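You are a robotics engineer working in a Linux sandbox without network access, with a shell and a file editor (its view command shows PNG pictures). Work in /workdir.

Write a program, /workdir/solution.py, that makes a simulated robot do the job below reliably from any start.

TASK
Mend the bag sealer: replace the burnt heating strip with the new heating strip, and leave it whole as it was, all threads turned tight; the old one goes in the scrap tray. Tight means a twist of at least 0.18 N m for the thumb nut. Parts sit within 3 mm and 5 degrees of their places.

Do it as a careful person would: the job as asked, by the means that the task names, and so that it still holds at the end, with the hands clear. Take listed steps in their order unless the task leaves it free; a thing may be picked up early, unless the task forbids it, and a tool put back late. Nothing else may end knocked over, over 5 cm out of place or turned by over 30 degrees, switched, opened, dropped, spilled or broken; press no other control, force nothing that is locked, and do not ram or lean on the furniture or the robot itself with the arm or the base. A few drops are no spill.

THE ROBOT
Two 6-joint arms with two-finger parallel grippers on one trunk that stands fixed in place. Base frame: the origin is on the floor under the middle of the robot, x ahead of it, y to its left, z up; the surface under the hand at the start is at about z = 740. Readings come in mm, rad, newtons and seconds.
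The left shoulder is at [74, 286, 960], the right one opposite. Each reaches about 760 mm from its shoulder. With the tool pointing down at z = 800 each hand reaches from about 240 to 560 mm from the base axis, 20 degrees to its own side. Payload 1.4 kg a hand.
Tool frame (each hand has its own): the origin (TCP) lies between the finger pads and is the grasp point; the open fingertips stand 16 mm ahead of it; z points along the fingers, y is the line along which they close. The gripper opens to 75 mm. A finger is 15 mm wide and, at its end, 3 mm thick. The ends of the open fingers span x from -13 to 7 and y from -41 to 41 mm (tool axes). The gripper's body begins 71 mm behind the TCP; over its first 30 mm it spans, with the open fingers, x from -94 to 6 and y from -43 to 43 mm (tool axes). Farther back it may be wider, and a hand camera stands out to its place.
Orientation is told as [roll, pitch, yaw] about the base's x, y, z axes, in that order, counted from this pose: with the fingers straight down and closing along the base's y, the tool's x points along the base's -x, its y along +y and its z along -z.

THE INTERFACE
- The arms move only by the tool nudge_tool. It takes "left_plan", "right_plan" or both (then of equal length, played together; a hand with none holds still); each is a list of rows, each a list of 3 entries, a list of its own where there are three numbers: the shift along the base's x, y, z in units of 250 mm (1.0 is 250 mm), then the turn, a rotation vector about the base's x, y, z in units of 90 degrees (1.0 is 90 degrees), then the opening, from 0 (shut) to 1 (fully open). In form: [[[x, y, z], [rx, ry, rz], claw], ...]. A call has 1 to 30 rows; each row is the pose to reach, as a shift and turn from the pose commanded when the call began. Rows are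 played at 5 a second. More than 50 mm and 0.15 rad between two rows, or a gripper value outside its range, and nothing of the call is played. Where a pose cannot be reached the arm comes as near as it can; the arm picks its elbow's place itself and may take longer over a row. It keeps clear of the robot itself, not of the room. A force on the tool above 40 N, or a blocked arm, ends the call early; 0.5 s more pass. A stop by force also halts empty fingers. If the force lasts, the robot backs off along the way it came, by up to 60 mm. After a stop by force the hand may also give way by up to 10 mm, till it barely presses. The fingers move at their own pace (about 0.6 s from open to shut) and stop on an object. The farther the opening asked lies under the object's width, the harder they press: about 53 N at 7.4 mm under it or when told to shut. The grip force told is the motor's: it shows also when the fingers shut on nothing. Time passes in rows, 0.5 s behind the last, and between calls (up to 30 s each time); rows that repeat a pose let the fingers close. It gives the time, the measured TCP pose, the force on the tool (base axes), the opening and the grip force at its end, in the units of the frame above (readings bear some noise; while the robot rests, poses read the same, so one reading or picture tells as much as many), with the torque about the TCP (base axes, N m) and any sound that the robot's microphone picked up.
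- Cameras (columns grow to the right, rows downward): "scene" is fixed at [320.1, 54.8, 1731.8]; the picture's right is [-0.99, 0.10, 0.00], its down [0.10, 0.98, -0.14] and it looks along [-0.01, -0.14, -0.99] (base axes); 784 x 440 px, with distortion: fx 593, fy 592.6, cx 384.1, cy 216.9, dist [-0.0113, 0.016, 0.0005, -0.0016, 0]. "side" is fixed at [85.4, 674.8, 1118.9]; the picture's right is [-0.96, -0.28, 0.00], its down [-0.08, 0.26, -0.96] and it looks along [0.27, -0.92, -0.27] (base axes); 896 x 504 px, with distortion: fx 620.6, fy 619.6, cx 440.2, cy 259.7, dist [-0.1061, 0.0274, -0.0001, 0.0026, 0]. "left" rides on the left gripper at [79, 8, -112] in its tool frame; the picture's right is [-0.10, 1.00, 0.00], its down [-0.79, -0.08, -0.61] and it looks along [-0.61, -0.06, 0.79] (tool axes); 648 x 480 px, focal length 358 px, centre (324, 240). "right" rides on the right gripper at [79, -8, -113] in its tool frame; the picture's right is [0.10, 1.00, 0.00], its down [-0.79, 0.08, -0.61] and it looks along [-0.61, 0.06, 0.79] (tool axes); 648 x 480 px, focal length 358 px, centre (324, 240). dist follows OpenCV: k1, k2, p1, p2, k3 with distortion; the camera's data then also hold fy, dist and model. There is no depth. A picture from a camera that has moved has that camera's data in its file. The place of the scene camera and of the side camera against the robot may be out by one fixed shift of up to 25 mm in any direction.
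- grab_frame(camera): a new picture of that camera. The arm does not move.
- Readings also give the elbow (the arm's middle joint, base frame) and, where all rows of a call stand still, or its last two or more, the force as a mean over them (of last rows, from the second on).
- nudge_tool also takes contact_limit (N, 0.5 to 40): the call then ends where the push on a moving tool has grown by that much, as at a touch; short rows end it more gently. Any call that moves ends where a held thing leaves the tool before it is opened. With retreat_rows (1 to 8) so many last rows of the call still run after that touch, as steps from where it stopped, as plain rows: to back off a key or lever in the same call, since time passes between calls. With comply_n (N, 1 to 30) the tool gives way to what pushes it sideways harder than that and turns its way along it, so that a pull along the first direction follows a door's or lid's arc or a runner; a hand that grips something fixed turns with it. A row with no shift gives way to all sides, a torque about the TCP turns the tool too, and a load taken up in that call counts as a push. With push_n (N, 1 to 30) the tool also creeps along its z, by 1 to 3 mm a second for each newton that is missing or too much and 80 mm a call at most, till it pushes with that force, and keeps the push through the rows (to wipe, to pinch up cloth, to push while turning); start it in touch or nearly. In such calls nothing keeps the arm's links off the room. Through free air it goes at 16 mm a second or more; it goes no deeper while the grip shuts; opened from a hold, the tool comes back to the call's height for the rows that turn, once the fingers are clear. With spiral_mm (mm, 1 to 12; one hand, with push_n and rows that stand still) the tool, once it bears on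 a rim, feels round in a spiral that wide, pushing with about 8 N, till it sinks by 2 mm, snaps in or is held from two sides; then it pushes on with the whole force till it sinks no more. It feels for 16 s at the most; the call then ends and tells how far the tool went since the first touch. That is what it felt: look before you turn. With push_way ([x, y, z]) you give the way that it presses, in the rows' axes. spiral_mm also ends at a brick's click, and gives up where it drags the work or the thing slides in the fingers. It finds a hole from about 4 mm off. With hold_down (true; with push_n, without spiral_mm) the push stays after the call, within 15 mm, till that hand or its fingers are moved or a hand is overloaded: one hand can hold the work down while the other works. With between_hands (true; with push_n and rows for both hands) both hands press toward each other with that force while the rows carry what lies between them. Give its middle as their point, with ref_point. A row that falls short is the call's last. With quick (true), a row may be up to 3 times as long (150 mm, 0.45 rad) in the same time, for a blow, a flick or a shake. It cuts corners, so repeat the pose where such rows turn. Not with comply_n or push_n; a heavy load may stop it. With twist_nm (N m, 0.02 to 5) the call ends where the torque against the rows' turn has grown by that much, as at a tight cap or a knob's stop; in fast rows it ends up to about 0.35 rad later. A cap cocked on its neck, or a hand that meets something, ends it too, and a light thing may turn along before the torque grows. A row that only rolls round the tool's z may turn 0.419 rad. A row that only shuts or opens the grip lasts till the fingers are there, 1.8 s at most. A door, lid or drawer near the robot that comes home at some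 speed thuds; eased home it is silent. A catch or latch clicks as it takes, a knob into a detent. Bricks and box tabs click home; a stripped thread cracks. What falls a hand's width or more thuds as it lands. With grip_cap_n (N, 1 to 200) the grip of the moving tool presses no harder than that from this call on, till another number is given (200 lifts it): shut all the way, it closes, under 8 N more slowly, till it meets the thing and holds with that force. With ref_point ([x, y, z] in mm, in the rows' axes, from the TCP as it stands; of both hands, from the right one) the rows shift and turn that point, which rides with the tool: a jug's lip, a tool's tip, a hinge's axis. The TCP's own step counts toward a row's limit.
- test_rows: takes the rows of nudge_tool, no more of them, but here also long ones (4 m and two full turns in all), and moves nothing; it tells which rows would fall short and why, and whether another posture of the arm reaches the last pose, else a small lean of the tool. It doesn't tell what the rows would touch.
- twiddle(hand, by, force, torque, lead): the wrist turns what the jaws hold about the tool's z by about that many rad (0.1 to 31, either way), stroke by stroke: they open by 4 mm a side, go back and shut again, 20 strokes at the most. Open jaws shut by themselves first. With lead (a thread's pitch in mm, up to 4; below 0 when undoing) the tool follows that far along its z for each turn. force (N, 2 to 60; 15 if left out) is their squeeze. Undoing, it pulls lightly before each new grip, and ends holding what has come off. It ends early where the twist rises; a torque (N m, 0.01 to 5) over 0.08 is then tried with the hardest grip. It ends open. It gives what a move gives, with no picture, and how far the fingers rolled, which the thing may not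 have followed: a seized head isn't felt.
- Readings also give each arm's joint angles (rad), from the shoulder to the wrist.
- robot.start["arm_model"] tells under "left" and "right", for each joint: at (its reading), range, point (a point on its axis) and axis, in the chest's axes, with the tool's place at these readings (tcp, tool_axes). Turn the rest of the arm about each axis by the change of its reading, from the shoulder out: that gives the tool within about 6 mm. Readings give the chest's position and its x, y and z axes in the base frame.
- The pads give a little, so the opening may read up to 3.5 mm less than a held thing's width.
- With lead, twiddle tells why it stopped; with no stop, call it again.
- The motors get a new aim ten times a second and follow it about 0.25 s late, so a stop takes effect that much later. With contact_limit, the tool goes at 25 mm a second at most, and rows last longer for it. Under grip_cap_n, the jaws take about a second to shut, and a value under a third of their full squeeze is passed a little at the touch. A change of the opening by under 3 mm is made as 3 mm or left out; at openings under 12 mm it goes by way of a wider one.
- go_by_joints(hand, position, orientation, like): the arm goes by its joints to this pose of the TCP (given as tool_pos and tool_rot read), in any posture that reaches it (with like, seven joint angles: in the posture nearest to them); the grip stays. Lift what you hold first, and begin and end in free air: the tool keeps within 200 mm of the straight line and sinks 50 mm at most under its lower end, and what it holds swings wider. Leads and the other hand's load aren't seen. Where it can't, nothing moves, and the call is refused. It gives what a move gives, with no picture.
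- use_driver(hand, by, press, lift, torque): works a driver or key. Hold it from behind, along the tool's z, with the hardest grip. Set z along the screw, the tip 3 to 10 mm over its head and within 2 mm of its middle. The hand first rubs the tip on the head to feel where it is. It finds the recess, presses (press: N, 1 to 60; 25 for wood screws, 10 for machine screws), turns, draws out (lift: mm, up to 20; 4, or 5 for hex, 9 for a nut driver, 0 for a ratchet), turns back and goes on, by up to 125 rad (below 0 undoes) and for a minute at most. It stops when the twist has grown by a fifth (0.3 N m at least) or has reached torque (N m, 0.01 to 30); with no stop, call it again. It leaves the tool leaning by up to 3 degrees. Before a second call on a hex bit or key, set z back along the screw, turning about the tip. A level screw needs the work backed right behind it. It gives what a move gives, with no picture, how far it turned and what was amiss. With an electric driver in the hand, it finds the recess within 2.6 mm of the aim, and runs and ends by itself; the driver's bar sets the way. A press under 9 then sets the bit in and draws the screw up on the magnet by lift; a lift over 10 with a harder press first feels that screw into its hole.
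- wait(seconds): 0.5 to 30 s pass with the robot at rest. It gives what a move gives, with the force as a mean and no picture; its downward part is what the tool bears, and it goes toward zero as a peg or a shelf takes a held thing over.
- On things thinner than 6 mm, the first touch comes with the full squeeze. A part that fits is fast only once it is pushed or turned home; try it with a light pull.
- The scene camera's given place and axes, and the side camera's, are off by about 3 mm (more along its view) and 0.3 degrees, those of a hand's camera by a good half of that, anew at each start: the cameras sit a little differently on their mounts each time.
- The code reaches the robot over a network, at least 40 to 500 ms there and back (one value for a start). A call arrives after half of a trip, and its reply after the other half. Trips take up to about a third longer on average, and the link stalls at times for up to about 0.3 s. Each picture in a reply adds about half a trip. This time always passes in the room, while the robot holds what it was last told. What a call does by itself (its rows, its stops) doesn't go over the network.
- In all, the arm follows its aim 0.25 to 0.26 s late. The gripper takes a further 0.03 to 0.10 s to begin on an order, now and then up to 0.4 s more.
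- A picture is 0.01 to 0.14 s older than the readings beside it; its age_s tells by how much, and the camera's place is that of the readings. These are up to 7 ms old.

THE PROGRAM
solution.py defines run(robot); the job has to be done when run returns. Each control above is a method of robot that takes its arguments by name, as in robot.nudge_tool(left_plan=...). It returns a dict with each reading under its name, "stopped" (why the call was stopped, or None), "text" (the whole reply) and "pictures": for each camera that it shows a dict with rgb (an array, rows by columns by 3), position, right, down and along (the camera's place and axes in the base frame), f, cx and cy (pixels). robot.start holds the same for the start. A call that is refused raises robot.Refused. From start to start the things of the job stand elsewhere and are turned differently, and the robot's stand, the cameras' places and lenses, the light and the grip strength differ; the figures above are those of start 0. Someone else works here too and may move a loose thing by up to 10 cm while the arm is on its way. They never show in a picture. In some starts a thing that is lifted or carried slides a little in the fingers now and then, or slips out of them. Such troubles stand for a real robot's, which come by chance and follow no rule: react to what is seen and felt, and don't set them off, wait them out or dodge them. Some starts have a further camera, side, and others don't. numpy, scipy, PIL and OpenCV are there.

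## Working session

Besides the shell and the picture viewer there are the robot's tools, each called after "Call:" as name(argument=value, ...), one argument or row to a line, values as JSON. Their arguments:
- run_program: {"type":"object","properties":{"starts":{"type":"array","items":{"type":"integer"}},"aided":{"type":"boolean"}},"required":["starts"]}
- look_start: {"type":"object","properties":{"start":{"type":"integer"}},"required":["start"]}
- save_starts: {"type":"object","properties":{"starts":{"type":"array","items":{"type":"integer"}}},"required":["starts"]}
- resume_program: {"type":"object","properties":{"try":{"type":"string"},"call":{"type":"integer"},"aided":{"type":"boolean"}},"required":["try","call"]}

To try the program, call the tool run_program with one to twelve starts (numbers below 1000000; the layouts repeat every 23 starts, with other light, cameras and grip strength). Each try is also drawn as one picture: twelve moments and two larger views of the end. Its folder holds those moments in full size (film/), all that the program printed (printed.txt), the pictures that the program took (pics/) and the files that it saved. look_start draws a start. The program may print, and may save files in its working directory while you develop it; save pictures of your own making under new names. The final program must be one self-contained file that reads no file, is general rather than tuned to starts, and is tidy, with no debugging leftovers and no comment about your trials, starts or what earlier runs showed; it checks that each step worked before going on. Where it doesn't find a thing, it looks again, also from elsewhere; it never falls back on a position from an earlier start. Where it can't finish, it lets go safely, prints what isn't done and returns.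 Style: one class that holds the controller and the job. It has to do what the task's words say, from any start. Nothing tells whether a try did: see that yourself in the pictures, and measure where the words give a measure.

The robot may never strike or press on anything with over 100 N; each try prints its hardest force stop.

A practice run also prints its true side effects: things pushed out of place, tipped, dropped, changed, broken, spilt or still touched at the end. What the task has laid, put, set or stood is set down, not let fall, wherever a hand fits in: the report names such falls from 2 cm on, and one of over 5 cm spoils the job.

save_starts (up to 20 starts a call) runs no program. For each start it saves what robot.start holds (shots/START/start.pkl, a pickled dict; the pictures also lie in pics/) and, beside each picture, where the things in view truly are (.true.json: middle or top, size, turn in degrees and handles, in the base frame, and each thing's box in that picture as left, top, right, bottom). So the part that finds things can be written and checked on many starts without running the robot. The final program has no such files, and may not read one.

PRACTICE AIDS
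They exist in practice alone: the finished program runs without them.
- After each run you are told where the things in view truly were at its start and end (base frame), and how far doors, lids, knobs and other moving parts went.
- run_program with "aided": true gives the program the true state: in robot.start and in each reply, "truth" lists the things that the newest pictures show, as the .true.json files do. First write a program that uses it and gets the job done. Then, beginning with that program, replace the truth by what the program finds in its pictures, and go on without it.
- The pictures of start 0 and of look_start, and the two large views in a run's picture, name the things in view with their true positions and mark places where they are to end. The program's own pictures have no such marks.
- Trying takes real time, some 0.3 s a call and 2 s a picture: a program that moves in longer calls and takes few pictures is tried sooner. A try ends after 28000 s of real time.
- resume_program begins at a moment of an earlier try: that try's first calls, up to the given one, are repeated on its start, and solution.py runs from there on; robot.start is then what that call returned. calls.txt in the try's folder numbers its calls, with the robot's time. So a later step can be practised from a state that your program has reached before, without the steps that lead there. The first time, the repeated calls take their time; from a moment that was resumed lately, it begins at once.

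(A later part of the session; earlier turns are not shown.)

```bash
cd /workdir; sed -n 421,720p src/c_job.py
```

```text
    def rest(self, name, pose):
        """How a loose part comes to lie at about that pose, on whatever is under it."""
        thing = self.parts[name]
        xs = np.linspace(-1, 1, 61) * (1 if thing.round else thing.half[0])
        points = at(pose, np.outer(xs, (1, 0, 0)))
        tops = np.full(len(xs), self.floor_at(pose[:3, 3]))
        for block, low, high in self.blocks([name]):
            local = at(inv(block), points)[:, :2]
            under = np.all((local > low[:2]) & (local < high[:2]), axis=1) & (block[2, 2] > 0.99)
            tops[under] = np.maximum(tops[under], block[2, 3] + high[2])
        slope = 0 if thing.round else min(np.linspace(-0.6, 0.6, 121), key=lambda slope: (tops - slope * xs).max())
        return sloped((*pose[:2, 3], (tops - slope * xs).max()), yaw_of(pose), np.arctan(slope)) @ frame(thing.depth * UP)

    def spot_part(self, view, name):
        """A loose part's pose in a view of the table, or None; of several like it, the one nearest to where it was.

        One that has fallen may also lean on the sealer or lie on it, and needn't be upright.
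        """
        fallen = name == self.stray
        others = [at(self.place_of(other), thing.hull) for other, thing in self.parts.items()
                  if other in self.lying or other in self.fitted and thing.round] + self.searched * fallen
        body = [at(pose, box(*zip(low, high))) for pose, low, high in self.sealer_blocks()]
        for thing in ATTITUDES[name][:None if fallen else 1]:
            self.parts[name], tries = thing, []
            for height in (2, RAIL / 2, RAIL + 5)[:None if fallen else 1]:
                hidden = shade(view, others + body[0 if height == 2 else 2:], 0)
                open_view = SimpleNamespace(**{**vars(view), "blind": view.blind | hidden})
                for place in search(open_view, thing.pattern, TABLE + height + thing.depth, (370, -30), (220, 430),
                                    [0] if thing.round else np.arange(0, 180, max(2, 200 // thing.half[0])) * DEG):
                    guess = self.rest(name, place)
                    if abs(guess[2, 3] - place[2, 3]) < 25:
                        tries.append(locate(open_view, thing.model, guess, (5, 5, 0.5, 0.1, 0.1, 2), span=6, swing=0 if thing.round else 2))
            best = max(tries, default=None, key=lambda found: found.share - 0.12 * np.log(
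                10 + np.linalg.norm((found.pose - self.last.get(name, found.pose))[:2, 3])))
            if best and best.share > (0.6 if thing.round else 0.55 - 0.05 * min(self.tries, 4)):
                return best.pose
        return None

    def seek(self, title, spot, moving=True):
        """A thing's pose, from the first view in which that function spots it."""
        for view in chain(self.overviews, self.other_views(moving)):
            pose = spot(view)
            if pose is not None:
                return pose
        raise Setback(f"the {title} isn't to be seen")

    def look_over(self):
        """With both hands out of the way, take each camera's view of the table. Returns the sealer's pose there."""
        self.go_home()
        self.overviews = [self.look_down()] + [self.look(hand) for hand in SIDE]
        return self.seek("sealer", self.spot_sealer, False)

    def find_things(self):
        """Find the trays and the parts on the table anew, and the sealer if it has moved."""
        seen = self.look_over()
        change = np.r_[seen[:2, 3], wrap(yaw_of(seen) - self.belief[14])] - np.r_[self.belief[12:14], 0]
        if np.hypot(*change[:2]) > 8 or abs(change[2]) > 2.5 * DEG:
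            self.belief[12:] += change
            self.doubt[12:, 12:] += np.diag([5, 5, DEG]) ** 2
        for name in TRAYS:
            self.lying[name] = self.seek(f"{name} tray", lambda view: self.spot_tray(view, name))
        for name in sorted(PARTS.keys() - self.fitted.keys(), key=lambda name: (name == self.stray, name)):
            if name in self.lying:
                self.last[name] = self.lying.pop(name)
            self.lying[name] = self.seek(self.parts[name].title, lambda view: self.spot_part(view, name))
        if self.stray in NUTS and np.linalg.norm((inv(self.sealer() @ self.parts[self.stray].seat) @ self.lying[self.stray])[:3, 3]) < 9:
            del self.lying[self.stray]
            self.fitted[self.stray], self.stray = THREAD, None

    def survey(self):
        """Find the things, and learn how the cameras and the arms are off."""
        for hand in SIDE:
            self.play(hand, between(self.tool(hand), HOME[hand]) + [HOME[hand]], 75)
            self.find_mount(hand)
        seen = self.look_over()
        self.belief[12:] = *seen[:2, 3], yaw_of(seen)
        for end in NUTS:
            self.see_sealer(self.look_at(end, 70, 0, 30), 32)
            self.see_sealer(self.look_at(end, 45, 35), 32)
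        self.shift += self.sealer()[:3, 3] - self.look_over()[:3, 3]
        self.find_things()
        self.surveyed = True

    # ------------------------------------------------------------ planning

    def hover(self, name, pose):
        """How high a part has to be over that pose to be carried freely."""
        return OVER_STUDS if pose[2, 3] > TABLE + RAIL and not self.parts[name].round else HOVER

    def room_at_part(self, hand, name, pose, grip, opening):
        """The room that a hand has around a part and above it, the table apart."""
        blocks = self.blocks(PARTS if pose[2, 3] > TABLE + RAIL else [name], name == self.stray)[1:]
        room = self.room(hand, pose @ grip, opening, blocks)
        return room if room < 0 else min(room, self.room(hand, raised(pose @ grip, self.hover(name, pose)), opening, blocks))

    def way_to_hold(self, hand, name, pose, grip, margin=1.5):
        """Of the equal turns of a part at that pose, a roomy one in which the hand can hold it with that grip, or None."""
        ways, best = [pose @ flat((0, 0, 0), np.pi * k) for k in (0, 1)], None
        if self.parts[name].round:
            yaw = np.arctan2(pose[1, 3] - 300 * SIDE[hand], pose[0, 3] - 60)
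            ways = [flat(pose[:3, 3], yaw + k * DEG) for k in (0, 25, -25, 50, -50, 75, -75)]
        for way in ways:
            room = self.room_at_part(hand, name, way, grip, self.parts[name].opening)
            if room > margin:
                best, margin = way, room
                if room > 12:
                    break
        return best

    def holds(self, name, poses, grips):
        """Each (hand, grip, pose) by which a part can be held at one of the poses."""
        first = self.tries // 2 % len(grips)
        for grip in grips[first:] + grips[:first]:
            for hand in ("right", "left"):
                way = next((way for way in (self.way_to_hold(hand, name, pose, grip) for pose in poses) if way is not None), None)
                if way is not None:
                    yield SimpleNamespace(hand=hand, grip=grip, pose=way)

    def free_spots(self, name, near):
        """Places on the table or in the spares tray where a part can lie with room around it, the nearest first."""
        thing = self.parts[name]
        tops = [top_view(view, TABLE, (390, -65), (240, 540), 5) for view in self.overviews]
        places = tops[0][0]
        bare = np.any([(maps["table"] + maps["green"] > 0.5) & seen for _, maps, seen in tops], axis=0) & (places[..., 0] < 565)
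        clear = cv2.distanceTransform(cv2.morphologyEx(bare.astype(np.uint8), cv2.MORPH_CLOSE, np.ones((3, 3), np.uint8)), cv2.DIST_L2, 3) * 5
        yaws = [0] if thing.round else yaw_of(self.sealer()) + np.arange(-90, 90, 15) * DEG
        points = places[::3, ::3][clear[::3, ::3] > 20] + thing.depth * UP
        poses = np.repeat([flat((0, 0, 0), yaw) for yaw in yaws], len(points), axis=0)
        poses[:, :3, 3] = np.tile(points, (len(yaws), 1))
        balls = np.tile(thing.balls, (len(poses), 1, 1))
        balls[..., :3] = thing.balls[:, :3] @ poses[:, :3, :3].transpose(0, 2, 1) + poses[:, None, :3, 3]
        cells = (balls[..., 1::-1] - places[0, 0, 1::-1]) / 5
        taken = {other: pose for other, pose in self.reserved.items() if other in self.fitted} | self.lying
        barred = [(self.sealer(), (-460, -50, -RAIL), (-150, 50, 0)), (self.lying["scrap"], (-160, -55, -4), (160, 55, 12))] + [
            (pose, self.parts[other].hull[0] - 10, self.parts[other].hull[-1] + 10) for other, pose in taken.items() if other in PARTS and other != name]
        free = np.minimum(gap(balls, self.blocks([name])[1:] + barred + BODY), sample(clear, cells).min(1) - thing.half[1])
        cost = np.linalg.norm(poses[:, :2, 3] - near[:2, 3], axis=1) - 5 * np.minimum(free, 35) - 60 * abs(poses[:, :3, 0] @ near[:3, 0])
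        return (raised(poses[i], self.floor_at(poses[i, :3, 3]) - TABLE) for i in np.argsort(cost) if free[i] > 12)

    def way_to_park(self, name, takes, then=None):
        """A free spot and the one of the ways to take the part that can put it there.

        then: ways to hold it, one of which must be able to take it from that spot.
        """
        def within_reach(spot, hold):
            return all(self.way_to_hold(hold.hand, name, frame(shift) @ spot, hold.grip) is not None
                       for shift in box((-6, 6), (-6, 6), (0,)))

        for margin, take in product((9, 1.5), takes):
            start = raised(take.pose @ take.grip, self.hover(name, take.pose))
            held = SimpleNamespace(name=name, pose=inv(take.grip))
            for spot in self.free_spots(name, take.pose):
                way = self.way_to_hold(take.hand, name, spot, take.grip, margin)
                if (way is not None and self.room(take.hand, raised(way @ take.grip, 60), 32, self.blocks()) > 20
                        and any(within_reach(spot, hold) for hold in then or [take])
                        and self.route(take.hand, start, raised(way @ take.grip, HOVER), 24, held)):
                    return take, way
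        raise Setback(f"no place to put the {self.parts[name].title} down")

    def ways_to_goal(self, name):
        """The ways to hold a part where it is to end: the burnt strip in the scrap tray, the others on the sealer."""
        if name in NUTS:
            return [self.plan_turning(name)]
        if name == "old":
            spots = [self.lying["scrap"] @ flat((x, y, 9), yaw * DEG)
                     for x, y, yaw in ((0, 0, 0), (0, 20, 0), (0, -20, 0), (0, 0, 10), (0, 0, -10), (20, 20, 0), (20, -20, 0), (-20, 20, 0), (-20, -20, 0))]
            return list(self.holds(name, spots, self.parts[name].grips[:5]))
        return list(self.holds(name, [self.sealer() @ self.parts[name].seat], self.parts[name].grips[:3]))

    def way_to_take(self, name, ends):
        """The first of the given ways to hold a part that can take it from where it is, and its pose then; or None."""
        ways = ((end, self.way_to_hold(end.hand, name, self.place_of(name), end.grip)) for end in ends)
        return next(((end, way) for end, way in ways if way is not None), None)

    def way_to_move(self, name, then):
        return self.way_to_park(name, self.holds(name, [self.place_of(name)], self.parts[name].grips), then)

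    def reserve_spots(self):
        """Keep spots for the cover and, if it has to change hands, the burnt strip: few places suit them."""
        self.reserved = {}
        for name in ("old", "cover"):
            if name in self.fitted and (name == "cover" or not self.way_to_take(name, self.ways_to_goal(name))):
                with suppress(Setback):
                    self.reserved[name] = self.way_to_move(name, self.ways_to_goal(name))[1]

    def plan_turning(self, name):
        """The hand, the grip and the range of yaws with which a nut is best turned on its stud."""
        seat, blocks, best = self.sealer() @ self.parts[name].seat, self.blocks(PARTS), None
        for hand in SIDE:
            ahead = np.arctan2(seat[1, 3] - 300 * SIDE[hand], seat[0, 3] - 60)
            for rank, grip in enumerate(NUT_GRIPS):
                def fits(yaw, heights):
                    return all(self.room(hand, raised(flat(seat[:3, 3], yaw) @ grip, height), 37, blocks) > 6 for height in heights)

                if not fits(ahead, (0, HOVER + THREAD)):
                    continue
                low, high = (ahead + side * 5 * DEG * next(k for k in range(17) if k == 16 or not fits(ahead + side * (k + 1) * 5 * DEG, (2, 10 + 5 * side)))
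                             for side in (-1, 1))
                score = min(high - low, 2.4) - 0.1 * rank - 0.05 * np.hypot(*(seat[:2, 3] - (60, 300 * SIDE[hand]))) / 100
                if high - low > 0.6 and (not best or score > best.score):
                    spare = max(0, high - low - 2.4) / 2
                    best = SimpleNamespace(hand=hand, grip=grip, low=low + spare, high=high - spare, score=score,
                                           pose=flat(seat[:3, 3], ahead))
        if not best:
            raise Setback(f"no hand can turn the {self.parts[name].title}")
        return best

    # ------------------------------------------------------------ taking and putting

    def opening_for(self, name, hand, pose, grip):
        """The widest opening that has room around a part. On the sealer it is one that can't take hold of the rail."""
        thing = self.parts[name]
        widest = thing.opening if is_tilted(pose @ grip) else 32 if pose[2, 3] > TABLE + RAIL and not thing.round else 75
        rooms = {wide: self.room_at_part(hand, name, pose, grip, wide) for wide in thing.opening + np.array([12, 6, 0]) if wide <= widest}
        return next(wide for wide, room in rooms.items() if room > min(5, rooms[thing.opening]) - 0.5)

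    def approach(self, name, take):
        """Bring the open fingers around a part, looking first. Returns the part's pose as the hand has it."""
        thing, hand, pose = self.parts[name], take.hand, take.pose
        for _ in range(3):
            opening = self.opening_for(name, hand, pose, take.grip)
            self.travel(hand, raised(pose @ take.grip, HOVER), opening)
            view = self.look(hand)
            if name in self.fitted:
                seen = raised(self.see_sealer(view) @ thing.seat, self.fitted[name])
            else:
                self.last[name] = self.lying.pop(name)
                seen = self.see_part(view, name, pose)
            turned = 0 if thing.round else wrap(2 * (yaw_of(seen) - yaw_of(pose))) / 2
            slope = 0 if thing.round or abs(seen[2, 0]) < 2.5 * DEG else np.arcsin(seen[2, 0])
            before, pose = pose, sloped(seen[:3, 3], yaw_of(pose) + turned, slope)
            if name not in self.fitted:
                self.lying[name] = pose
            if np.linalg.norm(at(pose @ take.grip, TIP) - at(before @ take.grip, TIP)) < 7 and abs(turned) < 4 * DEG:
                break
        if not thing.round:
            tip = at(pose @ take.grip, TIP)
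            pose = raised(pose, at(inv(pose), tip)[2] - at(inv(seen), tip)[2])
        self.settle(hand, raised(pose @ take.grip, thing.depth + 5), 1.8, opening)
        if self.lower(hand, pose @ take.grip) > 3:
            raise Setback(f"the fingers don't get around the {thing.title}")
        return pose

    def grasp(self, name, hand, pose):
        """Shut the fingers on a part that lies between them at that pose.

        A tilted hand stands on its lower finger, and has to sink as they shut.
        """
        if is_tilted(self.aim(hand)):
            for _ in range(4):
                self.play(hand, [raised(self.aim(hand), -1)] * 2, self.opening[hand] - 3, True)
        self.set_fingers(hand, 0)
        if not -5 < self.state[f"{hand}_grip_width"] - 2 * self.parts[name].half[1] < 2.5:
            raise Setback(f"the fingers missed the {self.parts[name].title}")
        self.hold(name, hand, pose)

    def hold(self, name, hand, pose):
        """Note that the shut fingers hold a part that was at that pose, and have drawn it to their middle."""
        held = inv(self.tool(hand)) @ pose
        if not self.parts[name].round:
            held = frame((0, 0, 0), turn([0, 0, wrap(np.pi - yaw_of(held))])) @ held
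        held[1, 3] -= at(held, at(inv(held), TIP) * (0 if self.parts[name].round else (1, 0, 1)))[1]
        self.held = SimpleNamespace(name=name, hand=hand, pose=held, grasped=held)
        if name == self.stray and self.parts[name] is PARTS[name]:
            self.stray, self.searched = None, []

    def lift(self):
        """Lift the held part clear of where it lay."""
        hand, name = self.held.hand, self.held.name
        self.lying[name] = self.place_of(name)
        self.fitted.pop(name, None)
        self.rise(hand, self.hover(name, self.lying[name]), 4.0)
        del self.lying[name]

    def put(self, pose, tray=None):
        """Set the held part down at a pose; in a tray, only if that is still there."""
        hand, name = self.held.hand, self.held.name
        self.travel(hand, raised(pose @ inv(self.held.pose), HOVER))
        if tray and self.tray_moved(tray):
            raise Setback(f"the {tray} tray has moved")
        self.see_held(self.look(hand))
        goal = pose @ inv(self.held.pose)
        self.go(hand, raised(goal, 14), step=12.0)
        if self.lower(hand, raised(goal, -1)) > (7 if self.parts[name].round else 13) + 2 * self.tries:
            raise Setback(f"something is under the {self.parts[name].title}")
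        self.lying[name] = pose
        self.let_go(hand, self.parts[name].opening)

    def let_go(self, hand, opening):
        """Ease the hand, open it and raise it; one that lies flat first draws its lower finger out."""
        self.held = None
        self.play(hand, [self.tool(hand)] * 2, None, True)
        self.set_fingers(hand, opening)
        if abs(self.tool(hand)[2, 1]) > np.sin(45 * DEG):
            self.go(hand, self.tool(hand) @ frame((0, 0, -30)), step=4.0)
        self.rise(hand, HOVER, 10.0)

    def fetch(self, name, ends):
        """Take a part in one of the given ways to hold it at its goal; if need be, by way of a free spot.
```

```bash
cd /workdir; sed -n 721,1000p src/c_job.py; cat src/d_run.py src/z_dev.py
```

```text
        Returns that way.
        """
        if ends and not self.way_to_take(name, ends):
            self.park(name, ends)
        if not self.way_to_take(name, ends):
            raise Setback(f"no hand can bring the {self.parts[name].title} to its place")
        end, way = self.way_to_take(name, ends)
        self.grasp(name, end.hand, self.approach(name, SimpleNamespace(hand=end.hand, grip=end.grip, pose=way)))
        self.lift()
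        return end

    def park(self, name, then):
        """Move a part to a free spot from which one of those ways to hold it can take it."""
        take, spot = self.way_to_move(name, then)
        self.grasp(name, take.hand, self.approach(name, take))
        self.lift()
        self.put(spot)

    # ------------------------------------------------------------ a fallen part

    def examine(self, name):
        """Look at the fallen part from close by, to tell just where and in which attitude it lies."""
        stand = next(self.holds(name, [raised(self.lying[name], 20)], self.parts[name].grips), None)
        if stand:
            self.travel(stand.hand, raised(stand.pose @ stand.grip, HOVER), self.parts[name].opening + 12)
            view, fits = self.look(stand.hand), []
            for thing in ATTITUDES[name]:
                self.parts[name] = thing
                found = self.match_part(view, name, self.rest(name, stand.pose), 30)
                fits.append((found.share + 0.2 * (thing is PARTS[name]), thing, found))
            _, self.parts[name], found = max(fits, key=lambda entry: entry[0])
            if found.share > 0.6:
                self.lying[name] = self.rest(name, found.pose)
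                return
        self.searched.append(at(self.lying[name], self.parts[name].hull))
        raise Setback(f"the {self.parts[name].title} isn't where it seemed to be")

    def way_to_roll(self, name):
        """A way to take a toppled part, and a pose on its edge at a free spot from which it falls onto its next face.

        If it can be, it is rolled on in the same direction as before. None if there is no way.
        """
        thing, blocks = self.parts[name], self.blocks([name])[1:]
        for onward, take in product((1, -1), self.holds(name, [self.lying[name]], thing.grips)):
            side = onward * np.sign(-self.rolling @ take.pose[:3, 1])
            angle = side * FLATTEST - np.arcsin(take.grip[2, 1])
            if abs(angle) < min(np.arctan2(2 * thing.half[1], thing.depth) + 15 * DEG, 79 * DEG):
                continue
            edge = frame((0, side * thing.depth / 2, -thing.depth), turn([angle, 0, 0])) @ frame((0, side * thing.half[1], thing.depth))
            for spot, k in product(islice(self.free_spots(name, take.pose), 150), (0, 1)):
                spot = spot @ flat((0, 0, 0), np.pi * k)
                tool = spot @ edge @ take.grip
                if all(self.room(take.hand, pose, thing.opening, blocks) > 15
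                       for pose in (tool, raised(tool, HOVER), raised(tool @ frame((0, 0, -30)), HOVER))):
                    return SimpleNamespace(take=take, pose=spot @ edge, spot=spot, direction=-side * spot[:3, 1])
        return None

    def recover(self):
        """Move the fallen part to a free spot; if it isn't upright, roll it over by one face there."""
        name = self.stray
        self.examine(name)
        upright = self.parts[name] is PARTS[name]
        way = not upright and self.way_to_roll(name)
        if way:
            self.grasp(name, way.take.hand, self.approach(name, way.take))
            self.lift()
            self.put(way.pose)
            self.lying[name], self.rolling = way.spot, way.direction
        else:
            self.park(name, self.ways_to_goal(name) if upright else None)

    # ------------------------------------------------------------ nuts

    def swing(self, plan, point, yaw, opening, pace=0.22, **options):
        """Set the fingers, then turn the hand about a nut's axis to a yaw, by so many radians a row."""
        middle = (plan.low + plan.high) / 2
        now = middle + wrap(yaw_of(self.aim(plan.hand) @ inv(plan.grip)) - middle)
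        yaws = np.linspace(now, yaw, int(abs(yaw - now) / pace) + 2)[1:]
        poses = [self.aim(plan.hand)] + [flat(point, each) @ plan.grip for each in [*yaws, yaw]]
        stopped = self.play(plan.hand, poses, opening, opening < 26, quick=pace > 0.14, **options)
        if opening < 26 and self.state[f"{plan.hand}_grip_width"] < 21:
            raise Setback("the fingers missed the nut")
        return stopped

    def comes_off(self, name, hand, pose):
        """Pull lightly at the gripped nut at that pose, and tell whether it has left its stud; it is then held."""
        before, aim = self.tool(hand), self.aim(hand)
        for pull, rise in ((10, 2.5), (18, 9)):
            self.go(hand, raised(aim, pull), step=2.5, touching=True)
            if -self.off(hand, before)[2] < rise:
                self.go(hand, aim, step=4.0, touching=True)
                return False
        self.hold(name, hand, self.tool(hand) @ inv(before) @ pose)
        del self.fitted[name]
        return True

    def unscrew(self, name):
        """Turn a nut off its stud and put it on the table."""
        plan = self.plan_turning(name)
        hand, thing = plan.hand, self.parts[name]
        self.reserve_spots()
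        _, spot = self.way_to_park(name, [plan])
        point = self.approach(name, plan)[:3, 3]
        if self.fitted[name] == THREAD:    # it has fallen back, and jams unless the thread takes it first
            self.swing(plan, point, plan.high, thing.opening)
            self.swing(plan, point, plan.low, 17)
            self.fitted[name] -= lead(plan.high - plan.low)
        for _ in range(60):
            self.swing(plan, point, plan.low, thing.opening)
            rise = min(lead(plan.high - plan.low), THREAD - self.fitted[name])
            self.fitted[name] += rise
            point = point + rise * UP
            self.swing(plan, point, plan.high, 17)
            if self.fitted[name] > THREAD - 0.4 and self.comes_off(name, hand, flat(point, plan.high)):
                self.go(hand, raised(plan.pose @ plan.grip, HOVER + THREAD))
                return self.put(spot)
        raise Setback(f"the {thing.title} doesn't come off")

    def start_nut(self, name, plan):
        """Set the held nut on its stud and give it a first turn. Returns the middle of its seat."""
        self.travel(plan.hand, raised(plan.pose, HOVER) @ inv(self.held.pose))
        goal = self.onto_stud(self.sight(plan.pose), 0)
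        seat = goal[:3, 3] - self.held_off(goal)[0] * (1, 1, 0)
        self.swing(SimpleNamespace(**{**vars(plan), "grip": inv(self.held.pose)}), seat - 2 * UP, plan.low, 0, 0.09)
        self.held, self.fitted[name] = None, THREAD
        return seat

    def moment(self, hand):
        return self.state[f"{hand}_moment"][2]

    def takes_twist(self, plan, point, twist):
        """Turn the nut on in small steps, and tell whether the reading of its twist comes up to that much."""
        self.swing(plan, point, plan.high, self.parts["front"].opening)
        for yaw in np.arange(plan.high, plan.low, -4 * DEG)[1:16]:
            self.swing(plan, point, yaw, 17)
            L('   step', self.moment(plan.hand), step_to(self.tool(plan.hand), self.aim(plan.hand))[5] / DEG, self.state[f"{plan.hand}_finger_force"])
            if self.moment(plan.hand) > twist:
                return True
        return False

    def screw_on(self, name):
        """Put a nut back and turn it tight."""
        plan, thing = self.plan_turning(name), self.parts[name]
        if name in self.fitted:
            seat = self.approach(name, plan)[:3, 3] - self.fitted[name] * UP
        else:
            self.fetch(name, [plan])
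            seat = self.start_nut(name, plan)
        idle, twist = [], TIGHT
        for stroke in range(80):
            self.swing(plan, seat + self.fitted[name] * UP, plan.high, thing.opening)
            self.fitted[name] = max(0.0, self.fitted[name] - lead(plan.high - plan.low))
            point = seat + self.fitted[name] * UP
            stopped = self.swing(plan, point - (0 if stroke else 5) * UP, plan.low, 17, twist_nm=0.2)
            if stroke == 1 and self.comes_off(name, plan.hand, flat(point, plan.low)):
                raise Setback(f"the thread doesn't take the {thing.title}")
            L('   stroke', self.fitted[name], stopped, self.moment(plan.hand), step_to(self.tool(plan.hand), self.aim(plan.hand))[5] / DEG, self.state[f"{plan.hand}_finger_force"])
            friction = max(0.0, np.median(idle)) if len(idle) > 2 else 0.05
            if not stopped and self.moment(plan.hand) < friction + 0.2:
                idle.append(self.moment(plan.hand))
            elif self.takes_twist(plan, point, friction + twist):
                self.let_go(plan.hand, thing.opening)
                self.tight.add(name)
                return
            elif not self.fitted[name]:
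                twist = max(0.24, twist - 0.04)
        raise Setback(f"the {thing.title} doesn't get tight")

    # ------------------------------------------------------------ onto the studs

    def sight(self, goal):
        """Look at the held part and the sealer together. Returns the goal on the sealer as the hand has it."""
        thing, view = self.parts[self.held.name], self.look(self.held.hand)
        if not self.see_held(view):
            raise Setback(f"the {thing.title} sits askew in the fingers")
        seat = self.see_sealer(view) @ thing.seat
        yaw = yaw_of(goal) + (0 if thing.round else wrap(2 * (yaw_of(seat) - yaw_of(goal))) / 2)
        return level(seat @ flat((0, 0, 0), yaw - yaw_of(seat)), thing.hole)

    def held_off(self, goal):
        """From the held part to a goal: the shift of its near hole, and the turn."""
        pose, hole = self.tool(self.held.hand) @ self.held.pose, self.parts[self.held.name].hole
        return at(goal, hole) - at(pose, hole), wrap(yaw_of(goal) - yaw_of(pose))

    def over(self, goal, height, tilt=0.0, yaw=0.0):
        """The held part's pose with its near hole that high over a goal, and its far end lifted and turned."""
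        return raised(goal, height) @ hinged(self.parts[self.held.name].hole, tilt, yaw)

    def carry(self, poses, **options):
        """Take the held part through poses."""
        hand, poses = self.held.hand, [pose @ inv(self.held.pose) for pose in poses]
        return self.play(hand, between(self.aim(hand), poses[0], 3.0) + poses[1:] + poses[-1:], **options)

    def onto_stud(self, goal, tilt):
        """Bring the held part's near hole down over its stud. Returns the goal, seen anew.

        The aim is corrected on the way down, as the joints' friction then stays the same. A part that
        bears on the stud sticks there, so after a miss it is lifted and aimed a little aside.
        """
        thing = self.parts[self.held.name]
        look = (lambda pose: pose) if thing.round else self.sight
        for attempt in range(18):
            aside = frame(0.75 * np.sqrt(max(0, attempt - 1)) * turn([0, 0, 2.4 * attempt])[:, 0])
            for height in (13, 9, 6, 3)[bool(attempt):]:
                self.carry([aside @ self.over(goal, thing.catch + height, tilt)])
                goal = look(goal) if height == 9 else goal
            L('   above', attempt, self.held_off(aside @ goal)[0])
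            if np.linalg.norm(self.held_off(aside @ goal)[0][:2]) < 1.3 or attempt % 3 == 2:
                self.carry([aside @ self.over(goal, thing.catch - 7, tilt)], touching=True)
                L('   peck', self.held_off(goal)[0])
                if -self.held_off(goal)[0][2] < thing.catch - 1:
                    self.carry([self.over(goal, thing.catch - SINK, tilt)], touching=True)
                    goal = look(goal)
                    off = self.held_off(goal)[0]
                    L('   down', off)
                    if -off[2] < thing.catch - (2.5 if thing.round else 5.5) and np.linalg.norm(off[:2]) < 4:
                        return goal
            self.carry([self.over(goal, thing.catch + 18, tilt)], touching=True)
            goal = self.sight(goal) if thing.round else goal
        raise Setback(f"the {thing.title} doesn't go onto its stud")

    def onto_studs(self, goal):
        """Set the held bar on the studs: the near hole first, then, once it is in line, the far one.

        Returns the goal, seen anew.
        """
        tilt, height, trim = 5 * DEG, self.parts[self.held.name].catch - SINK, 0.0
        goal = self.onto_stud(self.sight(goal), tilt)
        for _ in range(6):
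            astray = self.held_off(goal)[1]
            L('   astray', astray / DEG, trim / DEG)
            if abs(astray) < 0.2 * DEG:
                break
            trim += 0.8 * astray
            self.carry([self.over(goal, height, tilt, trim)], touching=True)
            goal = self.sight(goal)
        self.carry([self.over(goal, height, each, trim) for each in np.linspace(tilt, 0.5 * DEG, 6)]
                   + [self.over(goal, height, (0.5 - 2.5 * k) * DEG, (2 - k) * DEG * np.sin(3 * np.pi * k)) for k in np.linspace(0, 1, 19)[1:]],
                   touching=True)
        self.carry([self.over(goal, -3, -0.5 * DEG)], touching=True)
        return self.sight(goal)

    def is_seated(self, seat, pose):
        """Whether both holes of a bar at that pose are down on the studs."""
        holes = box((-STUD_X, STUD_X), (0,), (0,))
        off = at(inv(seat) @ pose, holes) - holes
        L('   seated', *off)
        return abs(off[:, :2]).max() < 4 and off[:, 2].max() < 5

    def check_seat(self, name, pose):
        """From its far end, see that a bar lies flat at that pose; if it doesn't, note where it is."""
        thing = self.parts[name]
        view = self.look_at("front" if pose[:3, 0] @ self.sealer()[:3, 0] > 0 else "rear")
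        seat = self.see_sealer(view) @ thing.seat
        seat = seat @ flat((0, 0, 0), np.pi * (seat[:3, 0] @ pose[:3, 0] < 0))
        found = max((locate(view, thing.model, seat @ hinged(thing.hole, tilt, 0), (1, 1, 1, 0.5, 2, 3), thing.hole, 2, 4)
                     for tilt in (0, thing.catch / 2 / STUD_X)), key=lambda found: found.share)
        if found.share < 0.55 or not self.is_seated(seat, found.pose):
            del self.fitted[name]
            self.lying[name], self.stray = found.pose, name
            raise Setback(f"the {thing.title} isn't down on both studs")

    def install(self, name):
        """Put a bar onto the studs."""
        end = self.fetch(name, self.ways_to_goal(name))
        for _ in range(3):
            self.travel(end.hand, raised(end.pose, OVER_STUDS) @ inv(self.held.pose))
            goal = self.onto_studs(end.pose)
            if self.is_seated(goal, self.tool(end.hand) @ self.held.pose):
                self.fitted[name] = 0.0
                self.let_go(end.hand, self.parts[name].opening)
                return self.check_seat(name, goal)
            self.rise(end.hand, OVER_STUDS, 4.0)
        raise Setback(f"the {self.parts[name].title} doesn't go down on both studs")

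    # ------------------------------------------------------------ the whole job

    def scrap(self):
        """Lay the burnt strip in the scrap tray."""
        self.put(self.fetch("old", self.ways_to_goal("old")).pose, "scrap")

    def is_scrapped(self):
        return "old" in self.lying and np.all(abs(at(inv(self.lying["scrap"]) @ self.lying["old"], PARTS["old"].hull)[:, :2]) < (162, 57))

    def steps_left(self):
        """What is still to do, in order, as (description, action)."""
        steps = [] if self.surveyed else [("find the things", self.survey)]
        if self.stray:
            steps.append((f"pick up the {PARTS[self.stray].title}", self.recover))
        if "old" in self.fitted:
            if "new" in self.lying and not self.way_to_take("new", self.ways_to_goal("new")):
                steps.append(("lay the new strip ready", lambda: self.park("new", self.ways_to_goal("new"))))
            steps += [(f"take the {name} nut off", partial(self.unscrew, name)) for name in NUTS if name in self.fitted]
            if "cover" in self.fitted:
                steps.append(("take the cover off", lambda: self.park("cover", self.ways_to_goal("cover"))))
        if not self.is_scrapped():
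            steps.append(("lay the burnt strip in the scrap tray", self.scrap))
        steps += [(f"fit the {PARTS[name].title}", partial(self.install, name))
                  for name in ("new", "cover") if name not in self.fitted or "old" in self.fitted]
        return steps + [(f"screw the {name} nut on", partial(self.screw_on, name)) for name in NUTS if name not in self.tight]

    def clear_hands(self):
        """Raise the hands out of the work; one that holds no loose part opens first."""
        for hand in SIDE:
            if at(self.tool(hand), TIP)[2] > TABLE + RAIL + 60:
                continue
            if self.held and self.held.hand == hand:
                self.rise(hand, HOVER, 4.0)
            else:
                self.set_fingers(hand, max(self.opening[hand], self.state[f"{hand}_grip_width"] + 10))
                self.rise(hand, HOVER, 10.0)

    def set_aside(self):
        """Put the held part down on a free spot."""
        held = self.held
        take = SimpleNamespace(hand=held.hand, grip=inv(held.pose), pose=self.tool(held.hand) @ held.pose)
        self.put(self.way_to_park(held.name, [take])[1])

    def regroup(self):
        """After a setback, free the hands and find the things anew."""
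        self.clear_hands()
        if self.held:
            self.look_over()
            self.set_aside()
        if self.surveyed:
            self.find_things()
            if self.tries > 1:
                self.overviews += self.other_views(True)

    def run(self):
        """Work through the steps; after a setback regroup, and go on from the state that is found."""
        trouble = None
        for _ in range(50):
            try:
                if trouble:
                    self.regroup()
                if self.steps_left():
                    self.steps_left()[0][1]()
                trouble, self.tries = None, 0
                if not self.steps_left():
                    self.find_things()
                    if not self.steps_left():
                        print("The sealer is mended.")
                        return
            except Setback as setback:
                trouble, self.tries = setback, self.tries + 1
                print(f"Setback: {setback}.")
                if self.tries > 7:
                    break
        self.give_up()

    def give_up(self):
        for action in (self.clear_hands, lambda: self.held and self.set_aside(), self.go_home):
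            with suppress(Setback):
                action()
        print("Not done: " + "; ".join(description for description, _ in self.steps_left()) + ".")


def run(robot):
    Mender(robot).run()


# ================= DEV ONLY =================
import pickle as _pk, time as _tm, functools as _ft, os as _os, traceback as _tb
_log = open('log.txt', 'w'); _n = [0]; _M = [None]
np.set_printoptions(suppress=True, linewidth=200)
def L(*a):
    m = _M[0]
    print('%6.1f #%d' % (m.state['time'] if m else 0, _n[0]), *[np.round(x, 2) if isinstance(x, (np.ndarray, float, np.floating)) else x for x in a], file=_log, flush=True)
def pp(T): return '%s %s' % (T[:3, 3].round(1), (Rotation.from_matrix(T[:3, :3]).as_euler('xyz') / DEG).round(1))
def tw(T): return (twist(T) / (1, 1, 1, DEG, DEG, DEG)).round(2)
class _Rb:
    def __init__(s, r): s._r = r; s.start = r.start; s.Refused = r.Refused; s.truth = s.truth0 = None
    def __getattr__(s, k):
        f = getattr(s._r, k)
        def g(**kw):
            _n[0] += 1; o = f(**kw)
            if o.get('truth'): s.truth = o['truth']
            if o.get('truth') and kw.get('camera') == 'scene': s.truth0 = o['truth']
            if 'time' in o and k != 'grab_frame':
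                h = 'left' if 'left_plan' in kw or kw.get('hand') == 'left' else 'right'
                ex = [l[:200] for l in o['text'].split('\n') if not l.startswith(('left_', 'right_', 'chest', 'time', 'left joints', 'right joints'))]
                rows = kw.get(h + '_plan', [[[0] * 3, [0] * 3, 0]])
                print('%6.1f #%d   %s %s n%d d%s r%s %s -> %s F%s M%s w%.1f %.0fN %s' % (o['time'], _n[0], k[:5], h[0], len(rows), (np.array(rows[-1][0]) * 250).round(1), (np.array(rows[-1][1]) * 90).round(1),
                      {a: b for a, b in kw.items() if 'plan' not in a} or '', o[h + '_tool_pos'], o[h + '_force'], o[h + '_moment'], o[h + '_grip_width'], o[h + '_finger_force'], ex or ''), file=_log, flush=True)
            return o
        return g
_locate = locate; _k = [0]
def locate(view, model, guess, spread, about=(0, 0, 0), span=0, swing=0):
    f = _locate(view, model, guess, spread, about, span, swing); _k[0] += 1
    L('  locate', _k[0], model.__qualname__.split('.')[0], 'span', span, 'share', f.share, 'chg', f.change / (1, 1, 1, DEG, DEG, DEG), 'sd', np.sqrt(np.diag(f.doubt)) / (1, 1, 1, DEG, DEG, DEG))
    im = np.clip(view.rgb[..., ::-1] * 1.1, 0, 255).astype('u1'); im[view.blind > 0, 2] = np.maximum(im[view.blind > 0, 2], 70)
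    for p, g, s in zip(f.pixels, f.good, f.shown):
        if s: cv2.circle(im, (int(p[0] * 16), int(p[1] * 16)), 8, (0, 255, 0) if g else (0, 0, 255), -1, cv2.LINE_AA, 4)
    cv2.imwrite('fit%03d.jpg' % _k[0], im)
    return f
def _wrap(name):
    f = getattr(Mender, name)
    @_ft.wraps(f)
    def g(self, *a, **kw):
        if not name.startswith('see'): L('>', name, *[x for x in a if isinstance(x, str)])
        t = _tm.process_time()
        try: r = f(self, *a, **kw)
        except Setback as e:
            if not hasattr(e, 'seen'): L('!! SETBACK', name, e); e.seen = 1
            raise
        if name == 'see_sealer' and 0: L('   belief', self.belief[:12] / DEG, self.belief[12:] / (1, 1, DEG), 'resid', tw(inv(self.sealer()) @ r))
        if name == 'examine': L('   EXAMINED', a[0], self.parts[a[0]].half, self.parts[a[0]].depth, 'upright' * (self.parts[a[0]] is PARTS[a[0]]), pp(self.lying[a[0]]))
        if name == 'way_to_roll': L('   roll', r and (r.take.hand, pp(r.take.pose @ r.take.grip), pp(r.pose), r.direction.round(2)), 'cpu', _tm.process_time() - t)
        if name == 'see_held': L('   held', pp(self.held.pose))
        if name == 'plan_turning': L('   plan', r.hand, 'lean', np.arccos(-r.grip[2, 2]) / DEG, r.low / DEG, r.high / DEG)
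        if name == 'way_to_park': L('   spot', r[0].hand, pp(r[1]), 'cpu', _tm.process_time() - t)
        if name == 'find_things': L('   shift', self.shift, 'mount', self.mount['left'], self.mount['right'], {k: pp(v) for k, v in self.lying.items()})
        if name == 'find_things' and self.stray: L('   STRAY', self.stray, self.parts[self.stray].half, pp(self.lying[self.stray]), 'truth', [(t.get('name'), t.get('centre'), t.get('yaw'), t.get('tilt')) for t in (self.robot.truth0 or []) if any(w in t.get('name', '') for w in ('strip', 'nut'))])
        if name in _CK:
            self._t = self.state['time']; self._att = {k: [a is v for a in ATTITUDES[k]].index(True) for k, v in self.parts.items()}; _pk.dump({k: v for k, v in vars(self).items() if k not in ('robot', 'state', 'parts')}, open('ck%d.pkl' % _n[0], 'wb')); L('CHECKPOINT', name, _n[0])
        return r
    setattr(Mender, name, g)
_CK = ('survey', 'unscrew', 'put', 'install', 'screw_on', 'lift', 'start_nut', 'regroup', 'recover')
for _x in _CK + ('see_sealer', 'see_held', 'plan_turning', 'way_to_park', 'approach', 'park', 'fetch', 'regroup', 'takes_twist', 'onto_stud', 'check_seat', 'find_things', 'set_aside', 'examine', 'way_to_roll'):
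    if hasattr(Mender, _x): _wrap(_x)
_DROP = dict(p=0.0, left=None, seen=None, n=0, most=3, rng=None, rows=(3, 36), only=None)
_play = Mender.play
def _play2(self, hand, poses, openings=None, touching=False, **options):
    D = _DROP
    if D['p'] and self.held and self.held.hand == hand and not touching:
        if D['rng'] is None: D['rng'] = np.random.default_rng(int(abs(np.sum(self.robot.start['left_tool_pos']) * 10 + np.sum(self.robot.start['right_force']) * 1000)) + D.get('seed', 0))
        if D['seen'] is not self.held:
            D['seen'] = self.held
            ok = D['n'] < D['most'] and not D.get('just') and D['rng'].random() < D['p'] and (not D['only'] or self.held.name in D['only'])
            D['left'] = int(D['rng'].integers(*D['rows'])) if ok else None; D['just'] = False
        if D['left'] is not None:
            if D['left'] < len(poses) - 1:
                k = D['left']; D['left'] = None; D['n'] += 1; D['just'] = True
                w = self.state[hand + '_grip_width']; poses = poses[:k + 2]
                L('DROP', self.held.name, 'row', k, pp(poses[k] @ self.held.pose))
                _play(self, hand, poses, [0] * k + [w + 7] * (len(poses) - k), touching, **options)
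                self.go(hand, raised(self.aim(hand), 0), touching=True)
                self.last[self.held.name] = self.tool(hand) @ self.held.pose; self.stray, self.held = self.held.name, None; self.lying.pop(self.stray, None)
                raise Setback('DROPPED the ' + self.stray)
            D['left'] = max(0, D['left'] - len(poses))
    return _play(self, hand, poses, openings, touching, **options)
Mender.play = _play2
_RESUME = None; _TODO = None
def run(robot):
    r = _Rb(robot)
    if _RESUME:
        import glob
        def dist(f):
            d = _pk.load(open(f, 'rb'))
            return sum(np.linalg.norm(d['sent'][h][:3, 3] - robot.start[h + '_tool_pos']) for h in SIDE) + (abs(d['_t'] - robot.start['time']) * 10 if '_t' in d else 0)
        f = min([f for pat in _RESUME for f in glob.glob('/workdir/runs/' + pat + '.pkl')], key=dist); print('resume', f[14:], round(dist(f), 1))
        m = Mender.__new__(Mender); m.__dict__.update(_pk.load(open(f, 'rb'))); m.robot, m.state = r, robot.start; [m.__dict__.setdefault(k, v) for k, v in dict(last={}, searched=[], rolling=np.array([-1.0, 0, 0])).items()]; m.parts = {k: ATTITUDES[k][m.__dict__.get('_att', {}).get(k, 0)] for k in PARTS}; _n[0] = int(f.split('ck')[-1][:-4])
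    else: m = Mender(r)
    _M[0] = m
    try: (_TODO or Mender.run)(m)
    except Exception as e:
        _tb.print_exc(file=_log); _log.flush(); print('EXC', repr(e)[:300])
    print('cpu %.0f' % _tm.process_time())
def _after_slip(m, name=None, most=9):
    m.sent = {h: m.reading(h) for h in SIDE}
    name = name or m.stray or (m.held and m.held.name) or next(n for n in NUTS if n in m.fitted)
    if m.held: m.last[name] = m.tool(m.held.hand) @ m.held.pose
    m.held = None; m.stray = name; m.lying.pop(name, None); m.fitted.pop(name, None); m.tries = 1; trouble = True
    for _ in range(most):
        try:
            if trouble: m.regroup()
            if not m.stray: break
            m.recover(); trouble, m.tries = None, 0
            if not m.stray: break
        except Setback as e:
            trouble = e; m.tries += 1; print('Setback', e)
            if m.tries > 2: break
    print('stray' if m.stray else 'recovered', name)
```

```bash
cd /workdir; grep -E "EXAMINED|roll|SETBACK|STRAY|spot|> " runs/038_start55/log.txt | cut -c1-260 | head -80
```

```text
 210.8 #44 > regroup
 210.8 #44 > regroup
 212.7 #45   nudge l n3 d[ 0.  0. -0.] r[-0.  0. -0.]  -> [405.6, 22.9, 891.9] F[-1.5, 0.1, -0.5] M[0.01, 0.04, -0.01] w75.1 0N 
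 214.2 #46   nudge l n4 d[-1.5  0.9 28.4] r[ 0.1  0.2 -0.2]  -> [404.5, 23.0, 918.4] F[0.3, -0.5, -0.7] M[0.04, 0.0, 0.0] w75.1 0N 
 214.2 #46 > find_things
 217.7 #47   nudge l n14 d[-172.7  371.4   71.9] r[ 6.4 15.6 85.9]  -> [232.4, 394.2, 993.7] F[0.0, -0.1, -0.2] M[-0.01, -0.01, 0.0] w75.1 0N 
 217.7 #50    STRAY front (13, 7.0) [426.8  15.2 841. ] [-0.   0.  76.6] truth []
 217.7 #50 > recover
 217.7 #50 > examine front
 222.4 #51   nudge l n3 d[-0. -0. -0.] r[-0. -0. -0.]  -> [232.3, 394.2, 993.7] F[0.5, 0.5, 0.5] M[-0.01, 0.02, 0.04] w37.0 0N 
 225.9 #52   nudge l n14 d[ 193.1 -378.6 -102.2] r[ 0.2  3.4 53.8]  -> [425.1, 15.1, 893.4] F[-0.4, 0.6, -0.3] M[-0.02, 0.01, 0.01] w37.0 0N 
 225.9 #53    EXAMINED front (13, 7.0) 26  [426.8  13.6 841. ] [ 0.   0.  79.7]
 225.9 #53 > way_to_roll front
 225.9 #53    roll None cpu 3.58
 225.9 #53 > park front
 225.9 #53 > way_to_park front
 225.9 #53    spot left [360.  40. 766.] [  0.    0.  -99.4] cpu 0.13
 225.9 #53 > approach front
 236.7 #54   nudge l n22 d[-75.9  79.5  36. ] r[  -2.7   -3.4 -133.8]  -> [349.7, 95.1, 928.2] F[-1.5, 1.5, -0.1] M[0.0, 0.0, -0.02] w31.1 0N 
 239.4 #55   nudge l n10 d[ 71.8 -83.8 -58.8] r[ -0.8  -0.6 -43.4]  -> [421.1, 10.5, 871.2] F[1.5, -1.3, 0.2] M[-0.01, 0.02, -0.01] w31.1 0N 
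 240.8 #57   nudge l n2 d[ 0.   0.2 -5.2] r[ 0.  -0.1 -0.8]  -> [420.1, 12.3, 861.1] F[0.4, 0.2, -0.2] M[0.0, 0.02, 0.01] w31.1 0N 
 241.9 #58   nudge l n2 d[ 0.5 -0.7  2.2] r[-0.3 -0.4 -0. ]  -> [421.8, 11.3, 863.6] F[1.5, -1.3, -0.5] M[-0.01, -0.01, 0.02] w31.1 0N 
 244.4 #59   nudge l n9 d[ -0.3  -0.3 -30. ] r[-0.1  0.1  0.1] {'contact_limit': 15} -> [421.4, 10.0, 838.6] F[0.5, -0.2, -0.3] M[-0.02, 0.0, -0.05] w31.1 0N 
 245.4 #60   nudge l n2 d[ 0.  -0.  -3.6] r[-0. -0.  0.] {'contact_limit': 15} -> [421.5, 9.0, 835.4] F[0.5, -0.3, -0.4] M[0.0, 0.01, 0.02] w31.1 0N 
 246.9 #61   nudge l n3 d[ 0.  0. -0.] r[-0.  0. -0.]  -> [421.5, 9.8, 832.9] F[0.5, -0.6, 0.4] M[0.02, -0.01, -0.03] w13.7 52N 
 246.9 #61 > lift
 250.0 #62   nudge l n12 d[ 0.3 -0.9 43.4] r[-0.4 -0.5 -0.2]  -> [421.3, 9.3, 872.6] F[0.8, 0.5, -0.1] M[0.0, -0.01, -0.01] w13.7 52N 
 250.0 #62 > put
 252.1 #63   nudge l n7 d[-67.4  27.6 -81.1] r[0.  0.3 2.3]  -> [354.9, 38.2, 791.7] F[0.0, -1.1, 0.2] M[-0.03, -0.04, 0.0] w13.7 53N 
 253.8 #65   nudge l n3 d[ -0.4  -0.8 -16.3] r[0.2 0.2 0. ]  -> [355.7, 36.0, 780.7] F[-0.5, 0.0, -0.3] M[-0.02, 0.01, 0.01] w13.7 52N 
 255.7 #66   nudge l n6 d[ -0.6   0.7 -17.8] r[0.7 0.8 0.1] {'contact_limit': 15} -> [353.0, 37.2, 761.1] F[-0.9, 1.1, -0.1] M[0.02, -0.01, 0.03] w13.7 53N 
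 256.7 #67   nudge l n2 d[-1.5 -0.1  0.7] r[0.4 0.4 0. ]  -> [352.3, 37.1, 761.2] F[-0.4, 0.7, 0.1] M[0.02, 0.03, 0.0] w13.7 52N 
 258.0 #68   nudge l n3 d[ 0.  0. -0.] r[-0.  0. -0.]  -> [352.2, 36.9, 761.2] F[0.8, -0.5, -0.7] M[-0.01, -0.01, 0.06] w24.8 0N 
 259.5 #69   nudge l n4 d[-0.8 -0.3 28. ] r[0.2 0.6 0. ]  -> [350.8, 37.8, 786.1] F[-0.1, 0.9, -0.7] M[-0.01, -0.03, -0.02] w24.8 0N 
 259.5 #69 > recover
 259.5 #69 > examine front
 263.8 #70   nudge l n18 d[-119.1  356.9  203.6] r[  1.4  -0.2 122.3]  -> [232.2, 392.6, 992.0] F[-0.6, -0.1, -0.6] M[-0.01, -0.03, 0.03] w24.8 0N 
 267.4 #71   nudge r n14 d[ 124.9  375.8 -177.8] r[ 0.8 -0.3 80.5]  -> [360.1, 36.9, 814.4] F[-0.3, -1.1, 0.2] M[0.03, -0.03, -0.01] w37.4 0N 
 267.4 #72    EXAMINED front (13, 7.0) 26  [352.4  32.9 766. ] [ 0.   0.  80.2]
 267.4 #72 > way_to_roll front
 267.4 #72    roll None cpu 4.94
 267.4 #72 > park front
 267.4 #72 > way_to_park front
 267.4 #72    spot right [360.  40. 766.] [ 0.   0.  80.6] cpu 0.1
 267.4 #72 > approach front
 275.6 #73   nudge r n2 d[ -7.1  -6.3 -21.7] r[-0.7  0.3 -0.1]  -> [353.9, 30.5, 793.2] F[0.5, -0.7, -0.2] M[0.01, -0.02, 0.0] w37.4 0N 
 277.1 #75   nudge r n2 d[-0.5  0.3  2.7] r[ 0.3 -0.3 -0.5]  -> [352.6, 29.8, 792.5] F[-0.5, -0.1, -0.5] M[0.0, 0.0, 0.0] w37.4 0N 
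 279.5 #76   nudge r n9 d[  0.1   0.4 -29.6] r[ 0.4 -0.4  0. ] {'contact_limit': 15} -> [353.9, 32.0, 767.9] F[-0.2, 0.8, -0.3] M[-0.02, -0.02, -0.01] w37.4 0N 
 280.6 #77   nudge r n2 d[-0.  -0.  -3.2] r[ 0. -0. -0.] {'contact_limit': 15} -> [354.0, 32.2, 764.2] F[0.6, -0.6, -0.6] M[-0.01, 0.01, 0.01] w37.4 0N 
 282.1 #78   nudge r n3 d[ 0. -0.  0.] r[ 0.  0. -0.]  -> [353.6, 31.1, 761.6] F[0.3, 0.0, 0.8] M[-0.02, 0.01, 0.03] w13.7 52N 
 282.1 #78 > lift
 284.6 #79   nudge r n9 d[ 0.7  0.4 28.1] r[ 0.4 -0.5 -0.1]  -> [353.5, 30.7, 785.3] F[0.3, 0.8, 0.0] M[0.02, 0.0, -0.03] w13.7 51N 
 284.6 #79 > put
 285.6 #80   nudge r n2 d[7.1 7.2 2.7] r[-0.1  0.1  0.6]  -> [361.4, 39.7, 794.7] F[-1.2, 0.1, 0.5] M[-0.01, -0.01, 0.02] w13.7 52N 
 287.3 #82   nudge r n3 d[  0.4   0.7 -17.9] r[-0.4  1.3  0.2]  -> [360.5, 39.8, 775.1] F[-0.7, 0.3, 0.9] M[-0.06, 0.02, 0.03] w13.7 52N 
 288.9 #83   nudge r n5 d[  0.5  -0.2 -15.5] r[ 0.4 -0.1 -0.1] {'contact_limit': 15} -> [361.5, 41.1, 761.5] F[-0.5, 1.1, 2.4] M[-0.01, 0.0, -0.05] w13.7 52N 
 290.0 #84   nudge r n2 d[-0.  -0.  -2.3] r[ 0. -0. -0.] {'contact_limit': 15} -> [361.6, 41.1, 761.3] F[0.9, 0.9, 2.7] M[-0.02, 0.0, -0.03] w13.7 52N 
 291.1 #85   nudge r n2 d[-0.  -0.  -2.1] r[ 0. -0. -0.] {'contact_limit': 15} -> [361.5, 41.2, 761.2] F[0.5, 0.0, 3.1] M[-0.01, 0.02, 0.01] w13.7 52N 
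 292.2 #86   nudge r n2 d[0.1 1.7 6.5] r[ 0.2 -0.1  0.1]  -> [361.1, 40.9, 762.2] F[-0.1, -0.1, 0.5] M[-0.03, -0.01, 0.0] w13.7 52N 
 293.6 #87   nudge r n3 d[ 0. -0.  0.] r[ 0.  0. -0.]  -> [362.0, 42.0, 763.2] F[-0.3, -0.3, -0.7] M[0.04, 0.0, 0.0] w24.8 0N 
 295.3 #88   nudge r n5 d[ 0.6  0.9 30. ] r[-0. -0.  0.]  -> [361.0, 41.3, 787.3] F[0.5, 0.1, 0.9] M[0.01, -0.01, 0.01] w24.8 0N 
 295.3 #88 > recover
 295.3 #88 > examine front
 296.4 #89   nudge r n2 d[-0.7 -3.8 24. ] r[-0.3 -0.7 -0.3]  -> [360.1, 37.9, 811.0] F[-0.6, 0.1, 0.1] M[0.02, -0.02, -0.01] w36.6 0N 
 296.4 #90    EXAMINED front (13, 7.0) 26  [363.9  63.  766. ] [ 0.   0.  79.7]
 296.4 #90 > way_to_roll front
 296.4 #90    roll None cpu 4.23
 296.4 #90 > park front
 296.4 #90 > way_to_park front
 296.4 #90    spot right [360.  40. 766.] [ 0.   0.  80.6] cpu 0.1
 296.4 #90 > approach front
 303.9 #91   nudge r n2 d[  4.7  22.7 -19. ] r[-0.  -0.3 -0.6]  -> [366.7, 61.2, 797.4] F[1.4, 0.6, 0.5] M[0.02, 0.01, 0.03] w36.6 0N 
 305.4 #93   nudge r n2 d[-2.8 -0.8  0.9] r[1.9 0.2 0.3]  -> [362.5, 59.3, 792.6] F[-0.3, 0.2, 0.8] M[0.04, 0.01, 0.01] w36.6 0N 
 307.8 #94   nudge r n9 d[  0.3   0.3 -29.2] r[ 1.  -0.6  0.4] {'contact_limit': 15} -> [364.0, 61.5, 769.2] F[0.1, 0.5, 0.4] M[-0.02, 0.03, 0.0] w36.6 0N 
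 308.9 #95   nudge r n2 d[-0.  -0.  -3.5] r[ 0. -0. -0.] {'contact_limit': 15} -> [365.4, 61.8, 767.4] F[-0.9, 0.2, 0.6] M[0.0, 0.0, -0.02] w36.6 0N 
 310.4 #96   nudge r n3 d[ 0. -0.  0.] r[ 0.  0. -0.]  -> [364.3, 60.6, 766.6] F[-0.4, 0.0, -0.5] M[0.0, -0.02, 0.0] w13.7 52N 
 310.4 #96 > lift
 313.1 #97   nudge r n10 d[ 1.1  0.5 32.4] r[ 0.8 -0.7  0.2]  -> [363.7, 60.1, 792.9] F[-0.3, 0.4, -0.2] M[-0.02, 0.0, -0.03] w13.7 52N 
 313.1 #97 > put
 314.2 #98   nudge r n2 d[ -3.3 -21.9   0.1] r[-3.1  0.9 -0. ]  -> [360.0, 39.5, 794.0] F[0.8, 0.3, 0.2] M[0.02, 0.01, -0.03] w13.7 52N 
```

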